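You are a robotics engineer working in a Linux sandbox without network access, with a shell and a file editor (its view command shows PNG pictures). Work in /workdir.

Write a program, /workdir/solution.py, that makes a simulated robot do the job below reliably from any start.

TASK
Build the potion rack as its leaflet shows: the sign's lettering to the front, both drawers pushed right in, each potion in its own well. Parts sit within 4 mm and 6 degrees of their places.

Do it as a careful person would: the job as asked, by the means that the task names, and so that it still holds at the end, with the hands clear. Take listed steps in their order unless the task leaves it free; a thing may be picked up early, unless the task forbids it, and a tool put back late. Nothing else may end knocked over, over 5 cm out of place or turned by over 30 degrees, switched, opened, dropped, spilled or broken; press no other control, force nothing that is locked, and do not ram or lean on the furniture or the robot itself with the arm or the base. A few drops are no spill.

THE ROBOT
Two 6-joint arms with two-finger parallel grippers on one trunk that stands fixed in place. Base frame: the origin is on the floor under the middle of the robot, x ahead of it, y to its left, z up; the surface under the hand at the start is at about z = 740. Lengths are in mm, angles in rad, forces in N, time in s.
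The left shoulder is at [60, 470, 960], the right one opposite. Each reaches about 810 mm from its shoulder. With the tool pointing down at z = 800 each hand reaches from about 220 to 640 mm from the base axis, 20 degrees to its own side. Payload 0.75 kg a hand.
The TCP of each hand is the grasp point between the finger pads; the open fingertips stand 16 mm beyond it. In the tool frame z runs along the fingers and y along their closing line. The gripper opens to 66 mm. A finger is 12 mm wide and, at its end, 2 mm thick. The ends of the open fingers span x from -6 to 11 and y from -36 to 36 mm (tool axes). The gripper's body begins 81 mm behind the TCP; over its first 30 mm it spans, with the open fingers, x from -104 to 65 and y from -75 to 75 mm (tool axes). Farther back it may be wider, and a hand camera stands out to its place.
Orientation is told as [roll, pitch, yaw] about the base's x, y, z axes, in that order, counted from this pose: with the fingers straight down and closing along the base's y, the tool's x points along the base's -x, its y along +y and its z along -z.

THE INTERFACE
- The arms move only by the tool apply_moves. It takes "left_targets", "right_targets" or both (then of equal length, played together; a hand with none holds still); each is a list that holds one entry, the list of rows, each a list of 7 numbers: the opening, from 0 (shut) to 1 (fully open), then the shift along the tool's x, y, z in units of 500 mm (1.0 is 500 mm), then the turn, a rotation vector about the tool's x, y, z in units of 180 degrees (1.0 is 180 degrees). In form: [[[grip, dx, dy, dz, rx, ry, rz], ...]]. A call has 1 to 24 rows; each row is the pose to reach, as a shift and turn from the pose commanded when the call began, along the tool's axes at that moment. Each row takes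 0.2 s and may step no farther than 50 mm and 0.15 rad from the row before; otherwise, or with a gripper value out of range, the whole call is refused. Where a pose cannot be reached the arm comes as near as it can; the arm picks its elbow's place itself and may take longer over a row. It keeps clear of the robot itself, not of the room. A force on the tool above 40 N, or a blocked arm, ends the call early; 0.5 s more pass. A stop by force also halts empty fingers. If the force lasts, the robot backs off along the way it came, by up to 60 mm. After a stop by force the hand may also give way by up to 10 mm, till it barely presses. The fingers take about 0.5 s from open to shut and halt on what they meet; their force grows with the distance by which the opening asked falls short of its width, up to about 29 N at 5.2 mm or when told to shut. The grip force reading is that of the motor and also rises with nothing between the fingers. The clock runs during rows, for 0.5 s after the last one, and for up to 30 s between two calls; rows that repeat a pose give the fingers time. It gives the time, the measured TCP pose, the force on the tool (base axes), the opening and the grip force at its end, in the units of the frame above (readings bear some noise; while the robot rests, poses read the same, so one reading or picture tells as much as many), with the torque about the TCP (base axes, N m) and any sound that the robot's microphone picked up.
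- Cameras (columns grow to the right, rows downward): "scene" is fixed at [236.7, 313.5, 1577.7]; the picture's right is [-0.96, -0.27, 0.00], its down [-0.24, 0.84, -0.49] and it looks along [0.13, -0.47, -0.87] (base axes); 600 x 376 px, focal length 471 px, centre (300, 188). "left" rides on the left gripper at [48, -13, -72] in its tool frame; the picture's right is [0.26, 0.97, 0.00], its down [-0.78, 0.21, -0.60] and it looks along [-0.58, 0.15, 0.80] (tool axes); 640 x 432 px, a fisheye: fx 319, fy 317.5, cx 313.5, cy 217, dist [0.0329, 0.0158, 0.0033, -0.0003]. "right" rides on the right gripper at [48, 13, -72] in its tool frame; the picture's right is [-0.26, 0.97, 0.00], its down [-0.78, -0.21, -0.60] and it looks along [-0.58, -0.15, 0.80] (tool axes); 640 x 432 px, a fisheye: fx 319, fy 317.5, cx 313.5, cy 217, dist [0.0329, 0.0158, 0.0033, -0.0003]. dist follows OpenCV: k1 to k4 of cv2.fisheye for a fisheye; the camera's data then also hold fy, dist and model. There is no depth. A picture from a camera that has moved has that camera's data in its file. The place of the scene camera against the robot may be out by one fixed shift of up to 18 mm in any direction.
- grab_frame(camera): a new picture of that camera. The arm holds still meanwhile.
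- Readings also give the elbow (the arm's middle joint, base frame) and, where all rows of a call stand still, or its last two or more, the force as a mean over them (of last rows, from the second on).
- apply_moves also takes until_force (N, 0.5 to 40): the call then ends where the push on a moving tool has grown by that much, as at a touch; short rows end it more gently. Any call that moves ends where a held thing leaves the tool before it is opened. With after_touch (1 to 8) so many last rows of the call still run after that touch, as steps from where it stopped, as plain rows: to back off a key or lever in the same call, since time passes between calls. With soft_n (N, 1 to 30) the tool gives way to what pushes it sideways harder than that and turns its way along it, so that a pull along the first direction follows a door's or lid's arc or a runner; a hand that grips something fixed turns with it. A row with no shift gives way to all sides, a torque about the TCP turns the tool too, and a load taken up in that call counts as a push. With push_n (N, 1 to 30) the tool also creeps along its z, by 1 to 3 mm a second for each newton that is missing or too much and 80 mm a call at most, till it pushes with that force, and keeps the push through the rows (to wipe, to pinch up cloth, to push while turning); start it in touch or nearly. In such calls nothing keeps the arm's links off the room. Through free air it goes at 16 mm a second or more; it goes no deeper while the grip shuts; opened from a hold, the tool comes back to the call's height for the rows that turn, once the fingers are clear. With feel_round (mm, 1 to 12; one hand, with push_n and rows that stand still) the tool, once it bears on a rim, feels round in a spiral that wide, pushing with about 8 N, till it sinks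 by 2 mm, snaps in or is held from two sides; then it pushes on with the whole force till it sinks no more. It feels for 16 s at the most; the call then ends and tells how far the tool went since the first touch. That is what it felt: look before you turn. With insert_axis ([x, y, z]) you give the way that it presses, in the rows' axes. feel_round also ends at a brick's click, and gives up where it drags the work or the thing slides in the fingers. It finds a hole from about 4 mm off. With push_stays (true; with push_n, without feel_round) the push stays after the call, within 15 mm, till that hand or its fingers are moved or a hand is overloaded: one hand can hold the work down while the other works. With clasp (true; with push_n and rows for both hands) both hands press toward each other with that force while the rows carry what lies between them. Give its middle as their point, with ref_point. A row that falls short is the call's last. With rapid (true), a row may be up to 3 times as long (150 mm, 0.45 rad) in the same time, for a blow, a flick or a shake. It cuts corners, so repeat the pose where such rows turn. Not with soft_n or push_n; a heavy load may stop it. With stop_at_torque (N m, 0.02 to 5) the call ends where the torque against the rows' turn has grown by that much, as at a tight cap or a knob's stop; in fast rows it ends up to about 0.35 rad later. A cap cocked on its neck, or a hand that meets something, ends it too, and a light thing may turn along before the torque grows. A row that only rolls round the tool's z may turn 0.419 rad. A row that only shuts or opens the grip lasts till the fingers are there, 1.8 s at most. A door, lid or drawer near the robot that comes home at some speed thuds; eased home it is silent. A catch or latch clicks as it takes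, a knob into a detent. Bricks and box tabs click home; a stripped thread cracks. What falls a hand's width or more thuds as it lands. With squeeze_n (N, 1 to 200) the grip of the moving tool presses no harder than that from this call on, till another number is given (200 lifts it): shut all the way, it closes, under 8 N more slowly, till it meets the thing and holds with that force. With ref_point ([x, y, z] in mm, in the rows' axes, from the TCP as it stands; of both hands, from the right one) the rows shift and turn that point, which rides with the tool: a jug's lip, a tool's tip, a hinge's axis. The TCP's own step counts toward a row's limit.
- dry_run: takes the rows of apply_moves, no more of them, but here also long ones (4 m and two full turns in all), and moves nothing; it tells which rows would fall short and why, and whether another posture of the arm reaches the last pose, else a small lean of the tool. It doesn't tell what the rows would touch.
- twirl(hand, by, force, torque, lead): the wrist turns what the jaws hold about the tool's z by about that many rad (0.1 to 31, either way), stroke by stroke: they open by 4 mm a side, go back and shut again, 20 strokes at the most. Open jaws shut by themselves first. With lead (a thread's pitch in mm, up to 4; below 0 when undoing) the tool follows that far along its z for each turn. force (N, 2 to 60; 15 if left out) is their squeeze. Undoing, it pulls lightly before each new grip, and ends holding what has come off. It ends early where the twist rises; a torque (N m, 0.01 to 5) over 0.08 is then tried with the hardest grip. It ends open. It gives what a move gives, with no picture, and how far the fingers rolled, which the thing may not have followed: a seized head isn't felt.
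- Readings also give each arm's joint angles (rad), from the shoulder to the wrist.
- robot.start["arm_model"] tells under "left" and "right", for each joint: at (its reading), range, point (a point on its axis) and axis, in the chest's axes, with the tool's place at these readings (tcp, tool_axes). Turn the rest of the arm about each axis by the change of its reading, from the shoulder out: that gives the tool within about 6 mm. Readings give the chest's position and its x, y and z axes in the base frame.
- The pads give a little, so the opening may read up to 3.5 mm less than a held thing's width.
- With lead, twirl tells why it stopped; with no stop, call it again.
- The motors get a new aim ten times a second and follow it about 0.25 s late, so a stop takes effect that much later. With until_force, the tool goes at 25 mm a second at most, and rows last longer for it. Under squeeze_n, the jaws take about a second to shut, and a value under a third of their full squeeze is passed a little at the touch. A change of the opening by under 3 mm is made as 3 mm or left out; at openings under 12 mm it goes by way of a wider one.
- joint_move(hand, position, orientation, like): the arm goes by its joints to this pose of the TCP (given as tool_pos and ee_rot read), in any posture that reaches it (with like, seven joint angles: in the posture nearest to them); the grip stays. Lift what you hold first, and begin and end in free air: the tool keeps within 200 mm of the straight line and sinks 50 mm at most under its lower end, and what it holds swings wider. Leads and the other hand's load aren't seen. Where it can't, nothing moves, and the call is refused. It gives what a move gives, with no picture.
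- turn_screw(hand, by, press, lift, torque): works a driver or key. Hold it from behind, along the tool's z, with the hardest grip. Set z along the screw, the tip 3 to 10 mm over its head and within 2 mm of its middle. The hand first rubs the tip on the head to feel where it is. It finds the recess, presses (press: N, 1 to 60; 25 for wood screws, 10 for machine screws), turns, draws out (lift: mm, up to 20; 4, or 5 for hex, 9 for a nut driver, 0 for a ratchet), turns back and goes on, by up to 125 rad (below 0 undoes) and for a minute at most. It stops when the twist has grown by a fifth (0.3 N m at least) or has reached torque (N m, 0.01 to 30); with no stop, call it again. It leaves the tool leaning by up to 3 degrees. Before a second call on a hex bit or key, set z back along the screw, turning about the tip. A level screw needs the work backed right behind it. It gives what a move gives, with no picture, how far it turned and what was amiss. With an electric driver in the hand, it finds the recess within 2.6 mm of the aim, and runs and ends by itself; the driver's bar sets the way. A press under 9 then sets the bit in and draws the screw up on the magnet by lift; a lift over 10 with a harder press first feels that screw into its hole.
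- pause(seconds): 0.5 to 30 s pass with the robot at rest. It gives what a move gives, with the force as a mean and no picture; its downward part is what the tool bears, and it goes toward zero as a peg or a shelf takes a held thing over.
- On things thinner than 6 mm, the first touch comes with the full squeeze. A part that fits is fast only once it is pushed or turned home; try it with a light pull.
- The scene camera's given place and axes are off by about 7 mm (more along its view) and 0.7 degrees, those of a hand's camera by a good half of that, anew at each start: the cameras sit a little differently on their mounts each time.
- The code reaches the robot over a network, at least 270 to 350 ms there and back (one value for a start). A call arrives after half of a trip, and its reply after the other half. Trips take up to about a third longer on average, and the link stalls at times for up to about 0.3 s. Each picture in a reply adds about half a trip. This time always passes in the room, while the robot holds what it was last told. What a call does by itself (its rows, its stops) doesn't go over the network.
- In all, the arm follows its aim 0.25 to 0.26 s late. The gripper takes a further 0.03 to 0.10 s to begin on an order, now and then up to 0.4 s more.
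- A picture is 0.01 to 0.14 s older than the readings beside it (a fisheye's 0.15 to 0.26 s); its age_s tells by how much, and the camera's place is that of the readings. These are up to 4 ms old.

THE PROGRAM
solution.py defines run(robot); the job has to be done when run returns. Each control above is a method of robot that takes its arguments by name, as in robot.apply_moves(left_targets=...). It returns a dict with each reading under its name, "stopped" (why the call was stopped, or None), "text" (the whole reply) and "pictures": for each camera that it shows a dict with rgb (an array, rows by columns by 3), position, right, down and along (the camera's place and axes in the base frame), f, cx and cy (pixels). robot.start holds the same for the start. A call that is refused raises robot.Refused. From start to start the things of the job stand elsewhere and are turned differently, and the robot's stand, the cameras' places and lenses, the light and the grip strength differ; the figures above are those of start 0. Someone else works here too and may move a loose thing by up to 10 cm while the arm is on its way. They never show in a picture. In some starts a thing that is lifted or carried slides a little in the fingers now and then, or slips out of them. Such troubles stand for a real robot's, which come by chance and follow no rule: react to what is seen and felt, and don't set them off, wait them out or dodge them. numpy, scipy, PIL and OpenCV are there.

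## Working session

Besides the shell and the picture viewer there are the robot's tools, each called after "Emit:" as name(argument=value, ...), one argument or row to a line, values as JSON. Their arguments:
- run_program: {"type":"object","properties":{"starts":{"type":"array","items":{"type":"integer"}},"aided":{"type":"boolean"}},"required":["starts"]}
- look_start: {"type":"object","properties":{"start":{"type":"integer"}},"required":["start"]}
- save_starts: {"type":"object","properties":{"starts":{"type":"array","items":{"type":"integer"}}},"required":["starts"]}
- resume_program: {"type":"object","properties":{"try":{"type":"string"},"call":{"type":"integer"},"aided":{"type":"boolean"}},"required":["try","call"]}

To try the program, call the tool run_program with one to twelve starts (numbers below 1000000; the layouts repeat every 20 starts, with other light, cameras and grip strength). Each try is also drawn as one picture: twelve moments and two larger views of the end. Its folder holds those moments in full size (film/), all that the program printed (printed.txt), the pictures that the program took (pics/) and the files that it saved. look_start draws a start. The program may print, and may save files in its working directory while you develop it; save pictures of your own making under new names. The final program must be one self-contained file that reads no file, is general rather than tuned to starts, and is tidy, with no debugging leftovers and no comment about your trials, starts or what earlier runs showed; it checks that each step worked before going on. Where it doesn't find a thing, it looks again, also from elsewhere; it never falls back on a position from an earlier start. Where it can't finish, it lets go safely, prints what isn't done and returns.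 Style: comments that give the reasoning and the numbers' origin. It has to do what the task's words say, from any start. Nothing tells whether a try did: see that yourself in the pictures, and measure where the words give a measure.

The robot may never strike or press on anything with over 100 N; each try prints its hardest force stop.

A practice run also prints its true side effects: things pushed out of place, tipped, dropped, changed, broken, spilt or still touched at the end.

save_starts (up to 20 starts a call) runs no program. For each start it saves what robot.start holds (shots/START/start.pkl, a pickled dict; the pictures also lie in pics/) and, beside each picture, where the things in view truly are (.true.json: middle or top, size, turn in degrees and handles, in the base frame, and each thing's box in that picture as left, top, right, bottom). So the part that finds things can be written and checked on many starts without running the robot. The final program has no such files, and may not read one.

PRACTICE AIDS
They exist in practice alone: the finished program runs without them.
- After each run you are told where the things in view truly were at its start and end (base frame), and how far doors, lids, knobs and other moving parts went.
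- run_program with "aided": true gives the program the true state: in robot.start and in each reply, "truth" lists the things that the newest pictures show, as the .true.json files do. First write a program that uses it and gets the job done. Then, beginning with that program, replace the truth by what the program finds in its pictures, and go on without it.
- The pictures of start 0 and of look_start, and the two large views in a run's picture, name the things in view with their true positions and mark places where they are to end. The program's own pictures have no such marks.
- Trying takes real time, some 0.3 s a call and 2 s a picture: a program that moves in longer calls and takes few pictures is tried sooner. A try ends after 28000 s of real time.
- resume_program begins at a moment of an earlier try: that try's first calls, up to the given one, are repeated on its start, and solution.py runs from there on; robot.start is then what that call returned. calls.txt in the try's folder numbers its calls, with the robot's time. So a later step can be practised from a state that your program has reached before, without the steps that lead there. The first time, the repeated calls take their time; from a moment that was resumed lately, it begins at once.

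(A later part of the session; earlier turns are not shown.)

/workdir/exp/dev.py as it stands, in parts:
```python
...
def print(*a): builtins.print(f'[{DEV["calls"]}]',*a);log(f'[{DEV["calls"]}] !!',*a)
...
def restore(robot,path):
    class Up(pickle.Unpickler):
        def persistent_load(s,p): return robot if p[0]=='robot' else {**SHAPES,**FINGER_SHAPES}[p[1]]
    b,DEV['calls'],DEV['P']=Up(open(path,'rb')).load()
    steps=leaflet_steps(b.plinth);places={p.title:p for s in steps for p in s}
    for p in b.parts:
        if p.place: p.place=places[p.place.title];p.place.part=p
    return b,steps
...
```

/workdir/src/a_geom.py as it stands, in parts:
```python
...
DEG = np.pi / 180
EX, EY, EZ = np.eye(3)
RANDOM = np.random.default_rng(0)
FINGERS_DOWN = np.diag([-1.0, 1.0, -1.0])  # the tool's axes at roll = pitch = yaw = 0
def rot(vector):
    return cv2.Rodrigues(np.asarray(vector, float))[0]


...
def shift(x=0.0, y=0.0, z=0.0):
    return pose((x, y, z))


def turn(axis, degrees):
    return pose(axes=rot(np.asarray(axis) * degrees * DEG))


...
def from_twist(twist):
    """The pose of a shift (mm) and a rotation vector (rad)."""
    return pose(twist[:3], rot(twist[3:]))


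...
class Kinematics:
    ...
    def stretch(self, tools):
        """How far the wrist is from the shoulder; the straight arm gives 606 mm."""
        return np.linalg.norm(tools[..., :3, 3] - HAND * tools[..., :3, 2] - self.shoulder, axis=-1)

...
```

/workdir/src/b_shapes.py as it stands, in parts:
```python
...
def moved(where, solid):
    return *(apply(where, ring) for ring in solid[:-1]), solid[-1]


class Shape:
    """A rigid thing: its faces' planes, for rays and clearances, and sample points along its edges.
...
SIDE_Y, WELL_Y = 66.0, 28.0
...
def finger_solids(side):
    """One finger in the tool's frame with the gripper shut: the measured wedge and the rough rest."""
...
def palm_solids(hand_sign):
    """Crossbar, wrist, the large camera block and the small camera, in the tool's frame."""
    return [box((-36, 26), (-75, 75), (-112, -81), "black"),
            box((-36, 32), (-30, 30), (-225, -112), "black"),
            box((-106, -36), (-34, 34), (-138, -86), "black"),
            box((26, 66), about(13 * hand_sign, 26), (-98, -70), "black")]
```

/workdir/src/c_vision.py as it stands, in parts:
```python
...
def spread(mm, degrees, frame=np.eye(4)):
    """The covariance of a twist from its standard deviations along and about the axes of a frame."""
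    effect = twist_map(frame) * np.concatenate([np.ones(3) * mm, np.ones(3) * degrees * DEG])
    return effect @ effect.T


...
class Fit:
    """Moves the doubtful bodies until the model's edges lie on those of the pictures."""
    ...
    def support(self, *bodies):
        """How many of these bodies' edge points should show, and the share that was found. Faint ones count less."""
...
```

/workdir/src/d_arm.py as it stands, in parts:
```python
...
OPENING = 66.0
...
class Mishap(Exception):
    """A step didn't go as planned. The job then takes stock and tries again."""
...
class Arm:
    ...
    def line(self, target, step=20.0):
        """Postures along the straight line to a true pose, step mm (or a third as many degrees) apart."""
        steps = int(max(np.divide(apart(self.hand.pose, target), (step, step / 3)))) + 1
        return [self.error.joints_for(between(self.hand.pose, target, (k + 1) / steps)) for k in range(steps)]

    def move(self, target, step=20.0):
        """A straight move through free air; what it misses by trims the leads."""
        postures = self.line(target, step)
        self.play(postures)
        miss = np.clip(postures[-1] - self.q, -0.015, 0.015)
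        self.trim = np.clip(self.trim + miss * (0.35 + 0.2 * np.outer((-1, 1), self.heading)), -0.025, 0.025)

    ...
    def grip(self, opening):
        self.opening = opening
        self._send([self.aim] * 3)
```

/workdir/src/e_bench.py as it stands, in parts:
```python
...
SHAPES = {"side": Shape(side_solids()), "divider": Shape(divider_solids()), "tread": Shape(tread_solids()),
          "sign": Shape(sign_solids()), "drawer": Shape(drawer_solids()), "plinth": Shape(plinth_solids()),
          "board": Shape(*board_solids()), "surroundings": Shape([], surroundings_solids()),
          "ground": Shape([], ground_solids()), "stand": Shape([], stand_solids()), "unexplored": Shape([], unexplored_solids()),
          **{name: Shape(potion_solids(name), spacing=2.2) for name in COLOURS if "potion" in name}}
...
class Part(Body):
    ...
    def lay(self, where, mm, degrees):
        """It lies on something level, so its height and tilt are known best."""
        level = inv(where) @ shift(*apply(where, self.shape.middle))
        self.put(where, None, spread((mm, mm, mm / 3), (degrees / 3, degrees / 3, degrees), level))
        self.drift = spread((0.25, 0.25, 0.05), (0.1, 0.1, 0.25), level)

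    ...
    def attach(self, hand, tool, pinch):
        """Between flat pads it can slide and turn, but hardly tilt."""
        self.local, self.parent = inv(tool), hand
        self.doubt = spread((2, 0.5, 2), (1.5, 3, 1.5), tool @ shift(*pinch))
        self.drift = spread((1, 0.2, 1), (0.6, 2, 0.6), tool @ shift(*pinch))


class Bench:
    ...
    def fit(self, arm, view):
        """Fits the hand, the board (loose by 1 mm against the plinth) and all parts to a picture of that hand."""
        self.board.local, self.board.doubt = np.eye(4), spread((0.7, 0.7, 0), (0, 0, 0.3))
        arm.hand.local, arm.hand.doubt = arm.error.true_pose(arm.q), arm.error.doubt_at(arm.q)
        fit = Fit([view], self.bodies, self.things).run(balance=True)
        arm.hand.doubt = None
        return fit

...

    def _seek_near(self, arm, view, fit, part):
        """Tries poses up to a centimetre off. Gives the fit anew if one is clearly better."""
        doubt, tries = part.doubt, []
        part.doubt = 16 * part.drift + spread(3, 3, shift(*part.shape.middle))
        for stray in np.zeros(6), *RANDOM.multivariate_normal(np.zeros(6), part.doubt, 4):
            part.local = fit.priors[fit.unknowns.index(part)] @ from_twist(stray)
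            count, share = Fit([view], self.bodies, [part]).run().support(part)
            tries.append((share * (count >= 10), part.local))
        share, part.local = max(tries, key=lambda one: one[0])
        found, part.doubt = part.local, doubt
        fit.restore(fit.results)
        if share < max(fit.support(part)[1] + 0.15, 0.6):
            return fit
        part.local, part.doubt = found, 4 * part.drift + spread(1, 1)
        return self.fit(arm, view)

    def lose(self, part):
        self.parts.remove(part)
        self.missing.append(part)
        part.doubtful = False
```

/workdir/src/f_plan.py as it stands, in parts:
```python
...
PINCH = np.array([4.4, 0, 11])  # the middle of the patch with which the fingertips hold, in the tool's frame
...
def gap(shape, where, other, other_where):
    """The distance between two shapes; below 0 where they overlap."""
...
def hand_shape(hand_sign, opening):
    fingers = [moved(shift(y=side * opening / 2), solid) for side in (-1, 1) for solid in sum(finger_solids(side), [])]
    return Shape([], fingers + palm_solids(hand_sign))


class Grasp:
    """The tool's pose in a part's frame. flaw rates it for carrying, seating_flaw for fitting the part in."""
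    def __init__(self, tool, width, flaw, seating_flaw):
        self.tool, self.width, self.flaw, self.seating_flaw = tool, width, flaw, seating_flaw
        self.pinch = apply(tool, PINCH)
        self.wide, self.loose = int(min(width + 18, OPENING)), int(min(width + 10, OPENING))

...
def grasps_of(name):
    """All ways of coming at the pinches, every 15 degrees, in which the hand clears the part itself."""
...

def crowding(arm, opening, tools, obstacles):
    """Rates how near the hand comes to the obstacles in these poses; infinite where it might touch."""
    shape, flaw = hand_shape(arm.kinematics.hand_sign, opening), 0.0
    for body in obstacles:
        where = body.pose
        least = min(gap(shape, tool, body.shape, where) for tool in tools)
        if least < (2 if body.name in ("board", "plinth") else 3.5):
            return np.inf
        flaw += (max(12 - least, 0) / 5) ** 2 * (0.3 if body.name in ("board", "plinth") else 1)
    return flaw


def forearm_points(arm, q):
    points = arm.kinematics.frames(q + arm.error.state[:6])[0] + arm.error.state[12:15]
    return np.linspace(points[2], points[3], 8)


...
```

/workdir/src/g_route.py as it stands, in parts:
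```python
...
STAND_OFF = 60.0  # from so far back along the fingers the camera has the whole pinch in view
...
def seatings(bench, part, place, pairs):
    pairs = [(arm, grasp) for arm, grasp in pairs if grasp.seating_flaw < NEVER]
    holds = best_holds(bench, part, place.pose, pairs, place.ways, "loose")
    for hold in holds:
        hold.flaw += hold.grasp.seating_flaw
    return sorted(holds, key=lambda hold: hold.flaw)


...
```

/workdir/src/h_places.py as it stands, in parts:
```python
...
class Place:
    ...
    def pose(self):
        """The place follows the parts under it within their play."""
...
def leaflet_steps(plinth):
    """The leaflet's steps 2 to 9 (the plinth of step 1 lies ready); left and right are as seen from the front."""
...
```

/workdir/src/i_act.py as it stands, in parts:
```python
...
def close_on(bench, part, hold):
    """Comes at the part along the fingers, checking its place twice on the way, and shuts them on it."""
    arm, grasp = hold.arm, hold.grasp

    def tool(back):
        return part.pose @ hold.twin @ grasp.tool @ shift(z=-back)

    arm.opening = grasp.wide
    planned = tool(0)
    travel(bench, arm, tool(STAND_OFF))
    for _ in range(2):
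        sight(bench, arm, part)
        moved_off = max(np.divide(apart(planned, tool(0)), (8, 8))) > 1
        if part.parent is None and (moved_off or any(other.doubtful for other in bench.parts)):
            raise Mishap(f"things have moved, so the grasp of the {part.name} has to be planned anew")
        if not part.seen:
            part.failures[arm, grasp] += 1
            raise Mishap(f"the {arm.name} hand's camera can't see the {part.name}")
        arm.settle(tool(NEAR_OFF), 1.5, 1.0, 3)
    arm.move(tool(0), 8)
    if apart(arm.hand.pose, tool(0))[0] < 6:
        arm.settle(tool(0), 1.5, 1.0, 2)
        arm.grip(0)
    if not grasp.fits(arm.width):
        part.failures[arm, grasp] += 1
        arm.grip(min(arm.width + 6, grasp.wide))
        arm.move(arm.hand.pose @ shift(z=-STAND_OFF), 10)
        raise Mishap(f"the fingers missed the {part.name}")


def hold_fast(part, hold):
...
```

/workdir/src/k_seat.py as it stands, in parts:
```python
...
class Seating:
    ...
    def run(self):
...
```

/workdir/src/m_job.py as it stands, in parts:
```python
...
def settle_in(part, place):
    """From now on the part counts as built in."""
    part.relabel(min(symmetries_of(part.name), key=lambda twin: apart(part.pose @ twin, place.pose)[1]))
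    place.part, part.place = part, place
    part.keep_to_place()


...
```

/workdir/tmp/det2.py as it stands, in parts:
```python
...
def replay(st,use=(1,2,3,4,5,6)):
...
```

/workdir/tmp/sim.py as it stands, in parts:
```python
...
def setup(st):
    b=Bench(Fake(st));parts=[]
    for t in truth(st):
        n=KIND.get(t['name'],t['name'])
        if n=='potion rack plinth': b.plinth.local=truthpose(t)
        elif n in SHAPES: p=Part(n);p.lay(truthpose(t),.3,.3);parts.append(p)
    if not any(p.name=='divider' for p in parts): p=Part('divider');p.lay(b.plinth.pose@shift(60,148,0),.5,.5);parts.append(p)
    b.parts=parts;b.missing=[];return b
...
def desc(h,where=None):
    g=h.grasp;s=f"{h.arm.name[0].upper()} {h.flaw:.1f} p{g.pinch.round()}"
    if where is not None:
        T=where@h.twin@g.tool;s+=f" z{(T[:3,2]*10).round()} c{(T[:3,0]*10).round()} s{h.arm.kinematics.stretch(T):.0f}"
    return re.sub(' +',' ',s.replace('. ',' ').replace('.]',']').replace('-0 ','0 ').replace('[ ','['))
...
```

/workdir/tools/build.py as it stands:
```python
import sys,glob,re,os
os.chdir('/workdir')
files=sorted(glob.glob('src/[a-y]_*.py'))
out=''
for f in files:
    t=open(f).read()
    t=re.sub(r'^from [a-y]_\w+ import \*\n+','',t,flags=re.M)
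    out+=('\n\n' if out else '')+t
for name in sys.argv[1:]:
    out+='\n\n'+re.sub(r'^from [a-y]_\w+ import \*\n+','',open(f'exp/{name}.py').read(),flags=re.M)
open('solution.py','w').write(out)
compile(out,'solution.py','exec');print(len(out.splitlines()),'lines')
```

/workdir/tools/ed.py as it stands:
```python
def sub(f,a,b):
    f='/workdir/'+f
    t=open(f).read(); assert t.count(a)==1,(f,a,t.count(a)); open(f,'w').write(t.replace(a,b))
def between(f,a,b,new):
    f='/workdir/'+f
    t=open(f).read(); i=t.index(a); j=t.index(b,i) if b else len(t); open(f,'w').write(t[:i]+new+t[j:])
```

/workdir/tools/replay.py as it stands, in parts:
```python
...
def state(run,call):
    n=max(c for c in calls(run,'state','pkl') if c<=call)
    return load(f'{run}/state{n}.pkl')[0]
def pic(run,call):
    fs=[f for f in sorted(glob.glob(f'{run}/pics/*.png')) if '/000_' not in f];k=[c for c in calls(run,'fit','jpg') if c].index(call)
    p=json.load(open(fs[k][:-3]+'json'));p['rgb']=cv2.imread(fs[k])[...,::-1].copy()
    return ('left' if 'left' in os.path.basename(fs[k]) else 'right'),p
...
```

```bash
cd /workdir && cat > tmp/t1.py <<'E'
import sys;sys.argv=sys.argv[:1]
exec(open('/workdir/tmp/sim.py').read().split("if __name__")[0])
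b=setup(6);steps=leaflet_steps(b.plinth)
def force(n):
    for pl in sum(steps,[])[:n]:
        if not pl.part:
            p=next(p for p in b.parts if p.name==pl.name and not p.place);p.lay(pl.pose,.3,.3);settle_in(p,pl)
force(4);pl=steps[3][0];arm=b.arms[0];side=steps[0][0].part
names=['f-tip','f-mid','f-kn','f+tip','f+mid','f+kn','bar','wrist','block','cam']
def solids(op): return [moved(shift(y=s*op/2),x) for s in (-1,1) for x in sum(finger_solids(s),[])]+palm_solids(arm.kinematics.hand_sign)
for y in (-20,-10,0,10):
  for tilt in (7.5,15,22.5,30):
    for flip in (0,180):
        tool=shift(0,y,8)@turn(EX,-tilt)@pose(axes=FINGERS_DOWN)@turn(EZ,90+flip)@shift(*-PINCH)
        way=pl.ways[0];out=[]
        for T,op in [(pl.pose@s@tool,42) for s in way.steps]+[(pl.pose@way.steps[-1]@tool@shift(z=-k),52) for k in (0,25,60)]:
            g=[gap(Shape([],[s]),T,side.shape,side.pose) for s in solids(op)];out.append(f'{min(g):.0f}{names[int(np.argmin(g))]}/{arm.kinematics.stretch(T):.0f}')
        print(y,tilt,flip,tool[:3,0].round(1),*out)
print([ (g.pinch.round(),g.tool[:3,2].round(1)) for g in grasps_of('drawer') if g.width>50][:10])
E
./py tmp/t1.py
```

```text
-20 7.5 0 [-0.   1.  -0.1] 25f-tip/651 25f-tip/647 25f-tip/660 25f-tip/660 25f-tip/661 25f-tip/665
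-20 7.5 180 [ 0.  -1.   0.1] 25f-tip/645 25f-tip/641 22block/654 22block/654 25f-tip/655 25f-tip/659
-20 15 0 [-0.   1.  -0.3] 25f-tip/632 25f-tip/628 25cam/641 25cam/641 25f-tip/640 25f-tip/641
-20 15 180 [ 0.  -1.   0.3] 25f-tip/626 24block/622 12block/635 12block/635 24f-kn/634 25f-tip/635
-20 22.5 0 [-0.   0.9 -0.4] 25f-tip/614 21f+kn/610 20f+kn/623 20f+kn/623 18f+kn/620 25f-tip/618
-20 22.5 180 [ 0.  -0.9  0.4] 22f-kn/608 15block/605 5block/617 5block/617 14f-kn/615 25f-mid/612
-20 30 0 [-0.   0.9 -0.5] 21f+kn/597 13f+kn/594 11f+kn/606 11f+kn/606 9f+kn/601 19f+mid/596
-20 30 180 [ 0.  -0.9  0.5] 16f-kn/592 8f-kn/589 -1block/601 -1block/601 5f-kn/596 16f-mid/591
-10 7.5 0 [-0.   1.  -0.1] 25f-tip/644 25f-tip/640 25f-tip/653 25f-tip/653 25f-tip/654 25f-tip/658
-10 7.5 180 [ 0.  -1.   0.1] 25f-tip/638 25f-tip/634 23bar/647 23bar/647 25f-tip/648 25f-tip/652
-10 15 0 [-0.   1.  -0.3] 25f-tip/625 22f+kn/621 21f+kn/634 21f+kn/634 21f+kn/634 25f-tip/634
-10 15 180 [ 0.  -1.   0.3] 21f-kn/620 18f-kn/616 14bar/629 14bar/629 16f-kn/628 25f-tip/629
-10 22.5 0 [-0.   0.9 -0.4] 21f+kn/607 14f+kn/604 12f+kn/617 13f+kn/617 13f+kn/614 22f+mid/612
-10 22.5 180 [ 0.  -0.9  0.4] 15f-kn/602 10f-kn/598 6bar/611 6bar/611 6f-kn/608 20f-mid/606
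-10 30 0 [-0.   0.9 -0.5] 15f+kn/591 7f+kn/587 3f+kn/600 3f+kn/600 3f+kn/595 15f+mid/590
-10 30 180 [ 0.  -0.9  0.5] 10f-kn/586 2f-kn/583 -3f-kn/595 -3f-kn/595 -3f-kn/590 11f-tip/585
0 7.5 0 [-0.   1.  -0.1] 25f-tip/637 23f+kn/633 22f+kn/646 22f+kn/646 22f+kn/648 25f-tip/652
0 7.5 180 [ 0.  -1.   0.1] 25f-tip/631 17f-kn/627 17f-kn/640 17f-kn/640 18f-kn/642 25f-tip/646
0 15 0 [-0.   1.  -0.3] 23f+kn/619 15f+kn/615 14f+kn/628 14f+kn/628 14f+kn/627 25f-tip/628
0 15 180 [ 0.  -1.   0.3] 18f-kn/613 9f-kn/609 7f-kn/622 7f-kn/622 10f-kn/622 22f-tip/623
0 22.5 0 [-0.   0.9 -0.4] 17f+kn/601 8f+kn/597 5f+kn/611 5f+kn/611 5f+kn/608 18f+tip/606
0 22.5 180 [ 0.  -0.9  0.4] 12f-kn/596 2f-kn/592 -2f-kn/605 -2f-kn/605 4f-kn/603 15f-tip/601
0 30 0 [-0.   0.9 -0.5] 10f+kn/585 0f+kn/581 -6f+kn/594 -5f+kn/594 -1f+kn/590 10f+tip/585
0 30 180 [ 0.  -0.9  0.5] 6f-kn/580 -7f-kn/577 -9f-kn/589 -9f-kn/589 -3f-mid/585 6f-tip/580
10 7.5 0 [-0.   1.  -0.1] 23f+mid/631 14f+kn/627 13f+kn/640 14f+kn/640 18f+kn/641 25f-tip/645
10 7.5 180 [ 0.  -1.   0.1] 19f-mid/625 8f-kn/621 7f-kn/634 7f-kn/634 14f-mid/635 25f-tip/639
10 15 0 [-0.   1.  -0.3] 19f+mid/612 7f+kn/608 5f+kn/622 5f+kn/622 11f+mid/621 19f+tip/622
10 15 180 [ 0.  -1.   0.3] 13f-mid/607 2f-kn/603 -1f-kn/616 -1f-kn/616 8f-mid/616 16f-tip/617
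10 22.5 0 [-0.   0.9 -0.4] 14f+kn/595 -0f+kn/591 -4f+kn/604 -4f+kn/604 5f+mid/602 13f+tip/600
10 22.5 180 [ 0.  -0.9  0.4] 8f-mid/590 -3f-kn/586 -9f-kn/599 -10f-kn/599 -2f-mid/597 9f-tip/595
10 30 0 [-0.   0.9 -0.5] 8f+kn/579 -6f+kn/576 -9f+kn/588 -10f+kn/588 -5f+mid/584 4f+tip/579
10 30 180 [ 0.  -0.9  0.5] 3f-mid/574 -8f-kn/571 -9f-kn/584 -10f-kn/584 -7f-mid/579 1f-tip/575
[(array([-19.,   0.,  21.]), array([0., 0., 1.])), (array([-19.,   0.,  21.]), array([0., 0., 1.])), (array([-19.,   0.,  21.]), array([0.3, 0. , 1. ])), (array([-19.,   0.,  21.]), array([0.3, 0. , 1. ])), (array([-19.,   0.,  21.]), array([1., 0., 0.])), (array([-19.,   0.,  21.]), array([1., 0., 0.])), (array([-19.,   0.,  21.]), array([-1.,  0., -0.])), (array([-19.,   0.,  21.]), array([-1.,  0., -0.])), (array([ 6.,  0., 21.]), array([0., 0., 1.])), (array([ 6.,  0., 21.]), array([0., 0., 1.]))]
```

```bash
cd /workdir && ./py - <<'E'
from ed import *
f='src/f_plan.py'
between(f,'# Where each kind of part can be pinched','SYMMETRIES =','''# Where each kind of part can be pinched: the point, the closing line, the width, and the two flaws.
# Only one of the places that a part's symmetry makes alike is listed.
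NEVER = np.inf
PINCHES = {
    "side": [((x, 0, z), EY, 8, flaw, seating) for x, z, flaw, seating in (
        (-42, 36, 0.6, 0.3), (-22, 38, 0.3, 0), (0, 55, 0, 0.5), (2, 78, 0, 1.5), (22, 50, 0, 0.3), (22, 76, 0, 1),
        (44, 40, 0.3, 0.6), (44, 70, 0.2, 1.5), (44, 105, 0.2, 6), (44, 138, 0.3, NEVER))]
    + [((44, 0, z), EX, 24, 2, NEVER) for z in (112, 135)],
    "divider": [((x, 0, z), EY, 8, 0, seating) for x, z, seating in ((0, 36, 0.3), (-12, 36, 0), (-24, 34, 0.2))]
    + [((0, 0, 31), EZ, 35, 3, NEVER), ((0, 0, 24), EZ, 49, 2, NEVER)],
    "tread": [((0, y, 9), EX, 42, y / 100, y / 25) for y in (0, 10, 20, 35)]
    + [((0, 66, 9), EX, 42, 0.8, NEVER), ((0, 76, 7), EZ, 14, 1, NEVER), ((-12, 0, 7), EZ, 14, 1, 3)],
    "sign": [((0, y, z), EX, 6, abs(y) / 80, abs(y) / 60)
             for y, z in ((0, 27), (-24, 26), (24, 26), (-48, 25), (48, 25), (-72, 22), (72, 22))]
    + [((0, y, 18), EZ, 36, 2, NEVER) for y in (-50, 0, 50)],
    "drawer": [((-19, 0, 21), EY, 57, 0.2, 0), ((6, 0, 21), EY, 57, 0, 3)]
    + [((-27.5, y, 27), EX, 5, 0.5, 0.5) for y in (-15, 15)] + [((6, y, 23), EY, 3, 1, NEVER) for y in (-27, 27)],
    "potion": [((0, 0, 21), EY, 22, 0, 0), ((0, 0, 44), EY, 9.4, 1, 2)],
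}
''')
between(f,'@functools.lru_cache(None)\ndef grasps_of','def symmetries_of','''def pinching(point, across, angles):
    """The tool's poses that shut on a point along a line, coming at it from these angles round that line."""
    for angle, sign in itertools.product(angles, (1, -1)):
        along = rot(across * angle * DEG) @ np.roll(across, 1)
        yield pose(point, np.column_stack([np.cross(sign * across, along), sign * across, along])) @ shift(*-PINCH)


@functools.lru_cache(None)
def grasps_of(name):
    """All ways of coming at the pinches in which the hand clears the part itself."""
    found, shape = [], SHAPES[name]
    for point, across, width, *flaws in PINCHES[name.split()[-1]]:
        # The upper tread goes in between the posts, where a few degrees count.
        for tool in pinching(point, across, np.arange(0, 360, 7.5 if name == "tread" else 15)):
            grasp = Grasp(tool, width, *flaws)
            room = min(gap(hand_shape(0, grasp.wide), tool @ shift(z=-back), shape, np.eye(4)) for back in (0, 20, 45))
            if room > 3.5 and gap(hand_shape(0, int(width + 3)), tool, shape, np.eye(4)) > 0.3:
                found.append(grasp)
    if name == "tread":
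        # With one finger in a well, the hand stays in front of the posts and can lean, which gives more reach.
        found += [Grasp(tool, 11.5, 1.5, 2) for y in (-WELL_Y, WELL_Y)
                  for tool in pinching((-15.2, y, 13), EX, (250, 255, 270, 285, 290))]
    return found


''')
E
cat > tmp/t2.py <<'E'
import sys;sys.argv=sys.argv[:1]
exec(open('/workdir/tmp/sim.py').read().split("if __name__")[0])
print(setup(6).arms[0].kinematics.limits/DEG)
print([g.tool[:3,2].round(2) for g in grasps_of('tread')[-10::2]])
for st in (6,4,13):
    b=setup(st);steps=leaflet_steps(b.plinth)
    def force(n):
        for pl in sum(steps,[])[:n]:
            if not pl.part:
                p=next(p for p in b.parts if p.name==pl.name and not p.place);p.lay(pl.pose,.3,.3);settle_in(p,pl)
    for n,pl in ((4,steps[3][0]),(6,steps[5][0])):
        force(n);p=next(p for p in b.parts if p.name==pl.name and not p.place)
        print(st,pl.title,[desc(h,pl.pose) for h in seatings(b,p,pl,list(itertools.product(b.arms,grasps_of(p.name))))[:5]])
E
./py tmp/t2.py
```

```text
[[-175.  175.]
 [-104.   70.]
 [   2.  178.]
 [-175.  175.]
 [-105.  126.]
 [-175.  175.]]
[array([ 0. , -0.3, -0.9]), array([ 0. , -0.3, -1. ]), array([ 0., -0., -1.]), array([ 0. ,  0.3, -1. ]), array([ 0. ,  0.3, -0.9])]
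6 upper tread []
6 left drawer ['L 0.7 p[-19 0 21] z[ 3 0 -10] c[-10 0 -3] s565', 'L 0.7 p[-19 0 21] z[5 0 -9] c[-9 0 -5] s531', 'L 0.8 p[-19 0 21] z[5 0 -9] c[9 0 5] s526', 'L 0.8 p[-19 0 21] z[ 3 0 -10] c[10 0 3] s559', 'L 0.8 p[-19 0 21] z[7 0 -7] c[7 0 7] s501']
4 upper tread ['L 0.4 p[0 0 9] z[ 0 -3 -10] c[0 10 -3] s566', 'L 0.4 p[0 0 9] z[0 -3 -10] c[0 10 -3] s566', 'L 0.8 p[0 10 9] z[0 -4 -9] c[0 9 -4] s554', 'L 0.9 p[0 10 9] z[0 -3 -10] c[0 -10 3] s566', 'L 0.9 p[0 10 9] z[0 -3 -10] c[0 10 -3] s572']
4 left drawer ['L 0.7 p[-19 0 21] z[ 3 0 -10] c[-10 0 -3] s494', 'L 0.8 p[-19 0 21] z[ 3 0 -10] c[10 0 3] s488', 'L 0.8 p[-19 0 21] z[ 0 0 -10] c[10 0 0] s526', 'L 1.0 p[-19 0 21] z[7 0 -7] c[-7 0 -7] s435', 'L 1.1 p[-19 0 21] z[5 0 -9] c[-9 0 -5] s461']
13 upper tread ['L 0.3 p[0 0 9] z[ 0 -1 -10] c[0 10 -1] s548', 'L 0.3 p[0 0 9] z[0 -1 -10] c[0 10 -1] s548', 'L 0.3 p[0 0 9] z[0 -3 -10] c[0 10 -3] s528', 'L 0.3 p[0 0 9] z[ 0 -3 -10] c[0 10 -3] s528', 'L 0.5 p[0 0 9] z[ 0 -1 -10] c[ 0 -10 1] s541']
13 left drawer ['L 0.7 p[-19 0 21] z[ 3 0 -10] c[-10 0 -3] s462', 'L 0.8 p[-19 0 21] z[ 3 0 -10] c[10 0 3] s457', 'L 0.8 p[-19 0 21] z[ 0 0 -10] c[10 0 0] s492', 'L 1.2 p[-19 0 21] z[5 0 -9] c[-9 0 -5] s432', 'L 1.4 p[-19 0 21] z[ 0 0 -10] c[-10 0 -0] s498']
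```

```bash
cd /workdir && cat > tmp/t1.py <<'E'
import sys;sys.argv=sys.argv[:1]
exec(open('/workdir/tmp/sim.py').read().split("if __name__")[0])
b=setup(6);steps=leaflet_steps(b.plinth)
def force(n):
    for pl in sum(steps,[])[:n]:
        if not pl.part:
            p=next(p for p in b.parts if p.name==pl.name and not p.place);p.lay(pl.pose,.3,.3);settle_in(p,pl)
force(4);pl=steps[3][0];arm=b.arms[0];side=steps[0][0].part
names=['f-tip','f-mid','f-kn','f+tip','f+mid','f+kn','bar','wrist','block','cam']
def solids(op): return [moved(shift(y=s*op/2),x) for s in (-1,1) for x in sum(finger_solids(s),[])]+palm_solids(arm.kinematics.hand_sign)
for x,y,z,w,tilts in ((-15.2,28,13,11.5,(10,15,20,25)),(0,-5,9,42,(20,22.5,25,27.5))):
  for tilt in tilts:
    for flip in (0,180):
        tool=shift(x,y,z)@turn(EX,-tilt)@pose(axes=FINGERS_DOWN)@turn(EZ,90+flip)@shift(*-PINCH)
        way=pl.ways[0];out=[]
        for T,op in [(pl.pose@s@tool,w) for s in way.steps]+[(pl.pose@way.steps[-1]@tool@shift(z=-k),w+10) for k in (0,25,60)]:
            g=[gap(Shape([],[s]),T,side.shape,side.pose) for s in solids(op)];out.append(f'{min(g):.0f}{names[int(np.argmin(g))]}/{arm.kinematics.stretch(T):.0f}')
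        print(y,tilt,flip,tool[:3,0].round(1),*out)
E
./py tmp/t1.py
```

```text
28 10 0 [-0.   1.  -0.2] 20f+mid/602 13f+kn/598 6f+kn/611 1f+kn/611 10f+mid/613 20f+tip/616
28 10 180 [ 0.  -1.   0.2] 19f-mid/596 13f-kn/592 6f-kn/606 1f-kn/606 10f-mid/607 20f-tip/610
28 15 0 [-0.   1.  -0.3] 19f+mid/590 13f+kn/586 6f+kn/599 1f+kn/599 10f+mid/599 20f+tip/601
28 15 180 [ 0.  -1.   0.3] 19f-mid/584 13f-kn/580 6f-kn/594 1f-kn/594 8f-mid/594 20f-tip/595
28 20 0 [-0.   0.9 -0.3] 18f+mid/578 12f+kn/574 6f+kn/588 1f+kn/588 8f+mid/586 19f+tip/586
28 20 180 [ 0.  -0.9  0.3] 17f-mid/573 12f-kn/569 6f-kn/583 1f-kn/583 8f-mid/581 18f-tip/581
28 25 0 [-0.   0.9 -0.4] 16f+mid/567 12f+kn/563 6f+kn/577 1f+kn/577 8f+mid/574 18f+tip/572
28 25 180 [ 0.  -0.9  0.4] 16f-mid/562 12f-kn/558 6f-kn/572 1f-kn/572 9f-mid/569 18f-tip/567
-5 20 0 [-0.   0.9 -0.3] 20f+kn/610 14f+kn/606 11f+kn/619 11f+kn/619 11f+kn/617 24f+tip/616
-5 20 180 [ 0.  -0.9  0.3] 17f-kn/605 9f-kn/601 7f-kn/614 7f-kn/614 7f-kn/612 19f-tip/611
-5 22.5 0 [-0.   0.9 -0.4] 18f+kn/604 11f+kn/601 8f+kn/614 8f+kn/614 8f+kn/611 21f+tip/609
-5 22.5 180 [ 0.  -0.9  0.4] 15f-kn/599 7f-kn/595 3f-kn/608 3f-kn/608 4f-kn/606 17f-tip/604
-5 25 0 [-0.   0.9 -0.4] 16f+kn/599 9f+kn/595 5f+kn/608 5f+kn/608 5f+kn/605 17f+tip/602
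-5 25 180 [ 0.  -0.9  0.4] 13f-kn/594 4f-kn/590 -0f-kn/603 -0f-kn/603 2f-kn/599 14f-tip/596
-5 27.5 0 [-0.   0.9 -0.5] 13f+kn/593 7f+kn/590 2f+kn/603 2f+kn/603 3f+kn/599 14f+tip/595
-5 27.5 180 [ 0.  -0.9  0.5] 10f-kn/588 1f-kn/585 -4f-kn/598 -4f-kn/598 -1f-kn/593 12f-tip/590
```

```bash
cd /workdir && ./py - <<'E'
from ed import *
f='src/f_plan.py'
sub(f,'int(min(width + 10, OPENING))','int(min(width + 8, OPENING))')
between(f,'def crowding','def forearm_points','''def crowding(arm, opening, tools, obstacles):
    """Rates how near the hand comes to the obstacles in these poses; infinite where it would touch."""
    shape, flaw = hand_shape(arm.kinematics.hand_sign, opening), 0.0
    for body in obstacles:
        where = body.pose
        least = min(gap(shape, tool, body.shape, where) for tool in tools)
        if least < 1:
            return np.inf
        # Within 3.5 mm the hand's error may make it graze, which is harmless on the board and the plinth.
        nearness = (max(12 - least, 0) / 5) ** 2 + 3 * max(3.5 - least, 0)
        flaw += nearness * (0.3 if body.name in ("board", "plinth") else 1)
    return flaw


''')
E
(OMP_NUM_THREADS=1 OPENBLAS_NUM_THREADS=1 ./py tmp/sim.py 6 3 4 5 0 1 2 7 8 9 > tmp/simA.txt 2>&1 &) ; OMP_NUM_THREADS=1 OPENBLAS_NUM_THREADS=1 timeout 575 ./py tmp/sim.py 13 10 11 12 14 15 16 17 18 19 > tmp/simB.txt 2>&1; head -26 tmp/simA.txt | cut -c1-290; grep -c . tmp/sim?.txt; grep -h -e '!!' -e Error tmp/simA.txt tmp/simB.txt | cut -c1-250
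```

```text
--- start 6 [528.  20.] 12
left side       5s PICK L 0.7 p[-22 0 38] z[0 -9 -5] c[0 5 -9] s502 84/84 79/79 31/80 SEAT L 0.8 p[-22 0 38] z[9 0 -5] c[-5 0 -9] s474 52/122 52/177 33/157 100/223
right side      3s PICK L 0.2 p[22 0 76] z[0 -7 -7] c[0 7 -7] s559 60/135 66/118 32/152 HANDOVER R 0.0 p[-22 0 38] z[0 6 -8] c[0 8 6] s451 39/123 87/276 94/240 62/189 SEAT R 0.5 p[-22 0 38] z[5 0 -9] c[9 0 5] s545 62/139 62/135 46/118 62/227
divider         1s PICK L 0.9 p[-24 0 34] z[5 0 -9] c[-9 0 -5] s503 48/148 52/79 30/87 SEAT L 0.6 p[-24 0 34] z[5 0 -9] c[-9 0 -5] s558 32/243 30/165 22/88 50/192
lower tread     4s PICK L 1.8 p[-15 28 13] z[0 3 -10] c[-1 10 3] s496 34/117 36/63 19/26 SEAT L 2.8 p[-15 28 13] z[ 0 -3 -10] c[ 0 -10 3] s561 24/104 25/102 24/89 31/147
upper tread     2s PICK L 2.0 p[-15 28 13] z[0 -3 -9] c[0 -9 3] s420 36/32 36/28 21/20 SEAT L 10.7 p[-15 28 13] z[0 -3 -9] c[0 -9 3] s590 15/85 17/78 17/74 24/151
sign            1s PICK R 2.4 p[ 0 -48 25] z[ 0 3 -10] c[0 10 3] s584 29/25 32/17 43/12 HANDOVER L 0.0 p[0 24 26] z[0 -6 -8] c[0 8 -6] s528 42/277 120/343 125/308 96/231 SEAT L 1.9 p[0 24 26] z[0 -9 -5] c[0 5 -9] s578 97/119 94/139 40/111 110/128
right drawer    3s PICK R 0.6 p[-19 0 21] z[ 3 0 -10] c[10 2 3] s492 116/169 126/118 135/139 SEAT R 0.9 p[-19 0 21] z[ 3 0 -10] c[10 0 3] s589 136/61 139/83 121/98 102/160 PUSH 131/287 92/292
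left drawer     2s PICK R 1.2 p[-28 15 27] z[1 5 -9] c[2 8 5] s434 118/51 125/41 58/40 SEAT R 2.6 p[-28 15 27] z[0 5 -9] c[0 9 5] s601 64/49 60/72 41/80 73/137 PUSH 96/94 53/145
green potion    5s PICK R 1.0 p[0 0 21] z[8 2 -5] c[-5 -1 -9] s314 80/379 75/278 80/405 SEAT R 2.3 p[0 0 21] z[9 0 -5] c[-5 0 -9] s553 76/224 62/247 48/254 56/333
blue potion     3s PICK R 0.4 p[0 0 21] z[-2 8 -5] c[1 -5 -9] s417 84/162 79/132 81/179 SEAT R 4.2 p[0 0 21] z[8 2 -5] c[-5 -1 -9] s564 79/297 66/300 49/257 61/386
yellow potion   4s PICK R 0.3 p[0 0 21] z[8 -4 -5] c[-4 2 -9] s483 76/260 74/153 76/169 SEAT R 2.2 p[0 0 21] z[9 0 -5] c[-5 0 -9] s530 68/293 68/354 50/384 41/513
red potion      4s PICK R 0.3 p[0 0 21] z[-2 8 -5] c[1 -5 -9] s428 81/167 76/117 78/175 SEAT R 3.8 p[0 0 21] z[8 2 -5] c[-5 -1 -9] s541 76/395 71/386 52/378 45/545
--- start 3 [478.  20.] 12
left side       4s PICK L 0.7 p[-22 0 38] z[0 -9 -5] c[0 5 -9] s453 81/82 78/79 33/75 SEAT L 0.8 p[-22 0 38] z[9 0 -5] c[-5 0 -9] s447 53/137 54/180 36/158 99/222
right side      3s PICK L 0.2 p[22 0 76] z[0 -7 -7] c[0 7 -7] s509 64/133 66/112 35/148 HANDOVER R 0.0 p[-22 0 38] z[0 6 -8] c[0 8 6] s452 46/82 82/252 96/217 61/195 SEAT R 0.5 p[-22 0 38] z[5 0 -9] c[9 0 5] s515 61/140 61/136 44/117 62/223
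divider         1s PICK L 1.5 p[-24 0 34] z[5 0 -9] c[-9 0 -5] s464 49/154 52/82 32/88 SEAT L 0.6 p[-24 0 34] z[5 0 -9] c[-9 0 -5] s530 34/249 32/189 23/96 53/205
lower tread     5s PICK L 1.8 p[0 20 9] z[0 3 -10] c[-1 10 3] s428 109/85 108/32 105/20 SEAT L 1.8 p[0 20 9] z[0 -3 -10] c[0 -10 3] s569 96/98 96/91 103/86 94/154
upper tread     3s PICK L 2.3 p[0 10 9] z[-1 4 -9] c[2 -9 -4] s474 83/49 83/32 94/31 SEAT L 1.7 p[0 10 9] z[0 -4 -9] c[0 9 -4] s586 96/101 95/76 86/101 78/213
sign            2s PICK R 1.0 p[ 0 -48 25] z[ 0 3 -10] c[0 10 3] s536 31/29 34/18 44/15 HANDOVER L 0.0 p[0 0 27] z[0 -6 -8] c[0 8 -6] s535 43/229 110/216 133/179 95/51 SEAT L 0.6 p[0 0 27] z[0 -9 -5] c[0 5 -9] s545 93/79 91/116 49/94 114/108
right drawer    3s PICK R 0.4 p[-19 0 21] z[ 0 0 -10] c[10 -3 0] s452 124/82 125/52 132/58 SEAT R 1.2 p[-19 0 21] z[ 0 0 -10] c[10 0 0] s593 136/34 130/47 105/40 104/109 PUSH 94/66 43/84
left drawer     1s PICK R 0.6 p[-28 15 27] z[-1 5 -9] c[2 -9 -5] s461 167/243 162/172 147/27 SEAT R 2.1 p[-28 15 27] z[0 5 -9] c[0 -9 -5] s573 149/62 154/57 101/74 120/216 PUSH 82/470 76/479
blue potion     5s PICK R 0.3 p[0 0 21] z[-4 8 -5] c[2 -4 -9] s401 84/168 83/150 82/212 SEAT R 2.6 p[0 0 21] z[8 2 -5] c[-5 -1 -9] s538 78/269 66/305 48/267 61/362
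green potion    3s PICK R 1.4 p[0 0 44] z[-5 5 -7] c[5 -5 -7] s442 93/180 93/131 78/224 SEAT R 2.3 p[0 0 44] z[7 2 -7] c[-7 -2 -7] s523 79/348 76/277 56/262 71/428
yellow potion   5s PICK R 0.1 p[0 0 21] z[2 -4 -9] c[4 -8 5] s521 76/183 77/114 54/105 SEAT R 2.2 p[0 0 21] z[5 0 -9] c[9 0 5] s543 54/298 56/217 56/215 51/377
red potion      3s PICK R 0.4 p[0 0 21] z[4 -7 -5] c[-3 4 -9] s467 85/52 79/52 79/53 SEAT R 3.1 p[0 0 21] z[9 0 -5] c[-5 0 -9] s559 73/401 69/443 50/437 44/601
tmp/simA.txt:124
tmp/simB.txt:117
```

```bash
cd /workdir && ./py - <<'E'
from ed import *
f='src/e_bench.py'
between(f,'    def _seek_near','    def lose','''    def _seek_near(self, arm, view, fit, part):
        """Tries poses up to a centimetre off. Gives the fit anew if one is clearly better."""
        def merit(count, share):
            return count * (share - 0.4)  # a pose that hides most of the part mustn't win with a few lucky points

        doubt, tries = part.doubt, []
        part.doubt = 16 * part.drift + spread(3, 3, shift(*part.shape.middle))
        for stray in np.zeros(6), *RANDOM.multivariate_normal(np.zeros(6), part.doubt, 4):
            part.local = fit.priors[fit.unknowns.index(part)] @ from_twist(stray)
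            tries.append((Fit([view], self.bodies, [part]).run().support(part), part.local))
        (count, share), found = max(tries, key=lambda one: merit(*one[0]))
        part.doubt = doubt
        fit.restore(fit.results)
        if share < max(fit.support(part)[1] + 0.15, 0.6) or merit(count, share) < max(merit(*fit.support(part)), 0) + 4:
            return fit
        part.local, part.doubt = found, 4 * part.drift + spread(1, 1)
        return self.fit(arm, view)

''')
sub(f,'''        self.doubt = spread((2, 0.5, 2), (1.5, 3, 1.5), tool @ shift(*pinch))
        self.drift = spread((1, 0.2, 1), (0.6, 2, 0.6), tool @ shift(*pinch))''','''        self.doubt = spread((2, 0.5, 1.5), (1.5, 2.5, 1.5), tool @ shift(*pinch))
        self.drift = spread((0.8, 0.2, 0.6), (0.5, 1.5, 0.5), tool @ shift(*pinch))''')
f='src/i_act.py'
sub(f,'''    planned = tool(0)
''','''    part.failures[arm, grasp] += 1  # until it has worked
    planned = tool(0)
''')
sub(f,'''            part.failures[arm, grasp] += 1
            raise Mishap(f"the {arm.name} hand's''','''            raise Mishap(f"the {arm.name} hand's''')
sub(f,'''        part.failures[arm, grasp] += 1
        arm.grip(min(arm.width + 6, grasp.wide))
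        arm.move(arm.hand.pose @ shift(z=-STAND_OFF), 10)
        raise Mishap(f"the fingers missed the {part.name}")
''','''        arm.grip(min(arm.width + 6, grasp.wide))
        arm.move(arm.hand.pose @ shift(z=-STAND_OFF), 10)
        raise Mishap(f"the fingers missed the {part.name}")
    part.failures[arm, grasp] -= 1
''')
E
grep -c . tmp/sim?.txt; grep -h -e '!!' -e Error tmp/simA.txt tmp/simB.txt | cut -c1-250; pgrep -f tmp/sim.py; ./py tools/build.py dev
```

```text
tmp/simA.txt:128
tmp/simB.txt:117
4932
2402 lines
```

Emit:
run_program(
  starts=[26,23,24,33],
  aided=true,
)

```text
start 26: the program ran to its end; ended at 982 s after 528 calls; force stops 0; side effects: none; picture: runs/024_start26/film.png
truly, at the start (base frame, mm): stepped side middle [618.0, 276.0, 831.0], turned 0.0 degrees; bottle tread middle [478.0, 245.0, 756.0], turned -90.0 degrees; herb drawer middle [522.0, -151.0, 766.0], turned -80.0 degrees; stepped side middle [558.0, 264.0, 831.0], turned -180.0 degrees; bottle tread middle [397.0, 217.0, 756.0], turned 98.0 degrees; herb drawer middle [522.0, -248.0, 766.0], turned -105.0 degrees; drawer divider middle [588.0, 168.0, 773.0], turned -90.0 degrees; potions sign middle [621.0, -202.0, 769.0], turned -90.0 degrees; red potion middle [428.0, -227.0, 774.0], turned -90.0 degrees; yellow potion middle [411.0, -115.0, 774.0], turned 18.0 degrees; blue potion middle [418.0, -268.0, 774.0], turned -179.0 degrees; green potion middle [403.0, -171.0, 774.0], turned -90.0 degrees; potion rack board middle [503.0, 20.0, 750.0], turned -90.0 degrees; potion rack plinth middle [528.0, 20.0, 764.0], turned -90.0 degrees
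truly, at the end (base frame, mm): stepped side middle [534.0, -46.0, 837.0], turned -90.0 degrees; bottle tread middle [499.0, 19.0, 812.0], turned -90.0 degrees; herb drawer middle [508.0, -13.0, 786.0], turned -90.0 degrees; stepped side middle [534.0, 86.0, 837.0], turned -90.0 degrees; bottle tread middle [543.0, 19.0, 854.0], turned -90.0 degrees; herb drawer middle [508.0, 52.0, 786.0], turned -90.0 degrees; drawer divider middle [516.0, 20.0, 780.0], turned -90.0 degrees; potions sign middle [578.0, 20.0, 919.0], turned -90.0 degrees; red potion middle [499.0, 47.0, 835.0], turned -11.0 degrees; yellow potion middle [499.0, -9.0, 835.0], turned 54.0 degrees; blue potion middle [542.0, 48.0, 877.0], turned 98.0 degrees; green potion middle [542.0, -9.0, 877.0], turned -86.0 degrees; tea towel middle [648.0, -453.0, 760.0], its own corners [[641.0, -586.0, 741.0], [707.0, -471.0, 742.0], [591.0, -348.0, 741.0], [620.0, -538.0, 759.0]], 23% lying open
[205]     seating upper tread -> False [ 0.7 -9.3 26.2  0.6 -6.6  0.7]
[528] the rack is built
[528] real 529 s

start 23: the program ran to its end; ended at 391 s after 201 calls; force stops 0; side effects: none; picture: runs/024_start23/film.png
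truly, at the start (base frame, mm): stepped side middle [568.0, 276.0, 831.0], turned 0.0 degrees; bottle tread middle [443.0, 280.0, 756.0], turned -75.0 degrees; herb drawer middle [472.0, -151.0, 766.0], turned -80.0 degrees; stepped side middle [508.0, 264.0, 831.0], turned -180.0 degrees; bottle tread middle [305.0, 161.0, 756.0], turned -84.0 degrees; herb drawer middle [472.0, -248.0, 766.0], turned -105.0 degrees; drawer divider middle [538.0, 168.0, 773.0], turned -90.0 degrees; potions sign middle [571.0, -202.0, 769.0], turned -90.0 degrees; red potion middle [378.0, -227.0, 774.0], turned -90.0 degrees; yellow potion middle [378.0, -115.0, 774.0], turned -90.0 degrees; blue potion middle [365.0, -299.0, 774.0], turned 29.0 degrees; green potion middle [353.0, -171.0, 774.0], turned -90.0 degrees; potion rack plinth middle [478.0, 20.0, 764.0], turned -90.0 degrees; potion rack board middle [453.0, 20.0, 750.0], turned -90.0 degrees
truly, at the end (base frame, mm): stepped side middle [484.0, -47.0, 837.0], turned -90.0 degrees; bottle tread middle [447.0, 278.0, 756.0], turned 105.0 degrees; herb drawer middle [472.0, -152.0, 766.0], turned -80.0 degrees; stepped side middle [485.0, 85.0, 837.0], turned -90.0 degrees; bottle tread middle [305.0, 161.0, 756.0], turned -84.0 degrees; herb drawer middle [472.0, -249.0, 766.0], turned -105.0 degrees; drawer divider middle [463.0, 19.0, 788.0], turned -90.0 degrees; potions sign middle [571.0, -202.0, 769.0], turned -90.0 degrees; red potion middle [378.0, -227.0, 774.0], turned -90.0 degrees; yellow potion middle [378.0, -115.0, 774.0], turned -90.0 degrees; blue potion middle [365.0, -299.0, 774.0], turned 29.0 degrees; green potion middle [353.0, -171.0, 774.0], turned -90.0 degrees; tea towel middle [598.0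, -453.0, 760.0], its own corners [[591.0, -586.0, 741.0], [657.0, -471.0, 742.0], [541.0, -348.0, 741.0], [570.0, -538.0, 759.0]], 23% lying open
[187]     seating lower tread -> False [-4.6 -0.1 27.   5.  -3.1 -0.1]
[189] the tread has slid in the fingers
[192] giving up: there is no way to bring the lower tread to its place
[201] not in place: lower tread, upper tread, sign, left drawer, right drawer, blue potion, green potion, red potion, yellow potion
[201] real 257 s

start 24: the program ran to its end; ended at 182 s after 93 calls; force stops 0; side effects: pr side0 is still touched; picture: runs/024_start24/film.png
truly, at the start (base frame, mm): stepped side middle [568.0, 326.0, 831.0], turned 0.0 degrees; bottle tread middle [428.0, 295.0, 756.0], turned -90.0 degrees; herb drawer middle [472.0, -101.0, 766.0], turned -80.0 degrees; stepped side middle [508.0, 314.0, 831.0], turned -180.0 degrees; bottle tread middle [327.0, 231.0, 756.0], turned -112.0 degrees; herb drawer middle [472.0, -198.0, 766.0], turned -105.0 degrees; drawer divider middle [538.0, 218.0, 773.0], turned -90.0 degrees; potions sign middle [571.0, -152.0, 769.0], turned -90.0 degrees; red potion middle [378.0, -177.0, 774.0], turned -90.0 degrees; yellow potion middle [371.0, -81.0, 774.0], turned -24.0 degrees; blue potion middle [353.0, -233.0, 774.0], turned -90.0 degrees; green potion middle [334.0, -124.0, 774.0], turned -76.0 degrees; potion rack plinth middle [478.0, 70.0, 764.0], turned -90.0 degrees; potion rack board middle [453.0, 70.0, 750.0], turned -90.0 degrees
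truly, at the end (base frame, mm): stepped side middle [569.0, 339.0, 849.0], turned -2.0 degrees; bottle tread middle [428.0, 295.0, 756.0], turned -90.0 degrees; herb drawer middle [472.0, -101.0, 766.0], turned -80.0 degrees; stepped side middle [484.0, 4.0, 837.0], turned -90.0 degrees; bottle tread middle [327.0, 231.0, 756.0], turned -112.0 degrees; herb drawer middle [472.0, -198.0, 766.0], turned -105.0 degrees; drawer divider middle [538.0, 218.0, 773.0], turned -90.0 degrees; potions sign middle [571.0, -152.0, 769.0], turned -90.0 degrees; red potion middle [378.0, -177.0, 774.0], turned -90.0 degrees; yellow potion middle [371.0, -81.0, 774.0], turned -24.0 degrees; blue potion middle [353.0, -233.0, 774.0], turned -90.0 degrees; green potion middle [334.0, -124.0, 774.0], turned -76.0 degrees; potion rack plinth middle [478.0, 70.0, 764.0], turned -90.0 degrees; potion rack board middle [453.0, 70.0, 750.0], turned -90.0 degrees; potion rack leaflet middle [734.0, -14.0, 873.0], turned -90.0 degrees; tea towel middle [598.0, -403.0, 760.0], its own corners [[591.0, -536.0, 741.0], [657.0, -421.0, 742.0], [541.0, -298.0, 741.0], [570.0, -488.0, 759.0]], 23% lying open
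[53] the side isn't where it was
[55] the side isn't where it was
[57] the side isn't where it was
[59] the side isn't where it was
[61] the side isn't where it was
[63] the side isn't where it was
[65] the side isn't where it was
[67] the side isn't where it was
[69] the side isn't where it was
[71] the side isn't where it was
[73] the side isn't where it was
[75] the side isn't where it was
[77] the side isn't where it was
[79] the side isn't where it was
[81] the side isn't where it was
[83] the side isn't where it was
[85] the side isn't where it was
[87] the side isn't where it was
[89] the side isn't where it was
[91] the side isn't where it was
[91] giving up: too many tries
[93] the side isn't where it was
[93] not in place: left side, divider, lower tread, upper tread, sign, left drawer, right drawer, blue potion, green potion, red potion, yellow potion
[93] real 156 s

start 33: the program ran to its end; ended at 933 s after 525 calls; force stops 0; side effects: none; picture: runs/024_start33/film.png
truly, at the start (base frame, mm): stepped side middle [518.0, 326.0, 831.0], turned 0.0 degrees; bottle tread middle [378.0, 295.0, 756.0], turned -90.0 degrees; herb drawer middle [422.0, -101.0, 766.0], turned -80.0 degrees; stepped side middle [458.0, 314.0, 831.0], turned -180.0 degrees; bottle tread middle [311.0, 315.0, 756.0], turned -93.0 degrees; herb drawer middle [422.0, -198.0, 766.0], turned -105.0 degrees; drawer divider middle [488.0, 218.0, 773.0], turned -90.0 degrees; potions sign middle [521.0, -152.0, 769.0], turned -90.0 degrees; red potion middle [328.0, -177.0, 774.0], turned -90.0 degrees; yellow potion middle [328.0, -65.0, 774.0], turned -90.0 degrees; blue potion middle [285.0, -247.0, 774.0], turned -62.0 degrees; green potion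 middle [303.0, -121.0, 774.0], turned -90.0 degrees; potion rack plinth middle [428.0, 70.0, 764.0], turned -90.0 degrees; potion rack board middle [403.0, 70.0, 750.0], turned -90.0 degrees; potion rack leaflet middle [727.0, 52.0, 873.0], turned -81.0 degrees
truly, at the end (base frame, mm): stepped side middle [435.0, 4.0, 837.0], turned -90.0 degrees; bottle tread middle [400.0, 71.0, 812.0], turned -90.0 degrees; herb drawer middle [409.0, 103.0, 786.0], turned -90.0 degrees; stepped side middle [435.0, 136.0, 837.0], turned -90.0 degrees; bottle tread middle [443.0, 71.0, 854.0], turned 90.0 degrees; herb drawer middle [409.0, 38.0, 786.0], turned -90.0 degrees; drawer divider middle [416.0, 70.0, 780.0], turned -90.0 degrees; potions sign middle [478.0, 70.0, 919.0], turned -90.0 degrees; red potion middle [400.0, 99.0, 835.0], turned 170.0 degrees; yellow potion middle [400.0, 43.0, 835.0], turned -74.0 degrees; blue potion middle [443.0, 98.0, 877.0], turned -163.0 degrees; green potion middle [443.0, 42.0, 877.0], turned 23.0 degrees; tea towel middle [548.0, -403.0, 760.0], its own corners [[541.0, -535.0, 741.0], [607.0, -421.0, 742.0], [491.0, -298.0, 741.0], [521.0, -487.0, 759.0]], 23% lying open
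[525] the rack is built
[525] real 529 s
```

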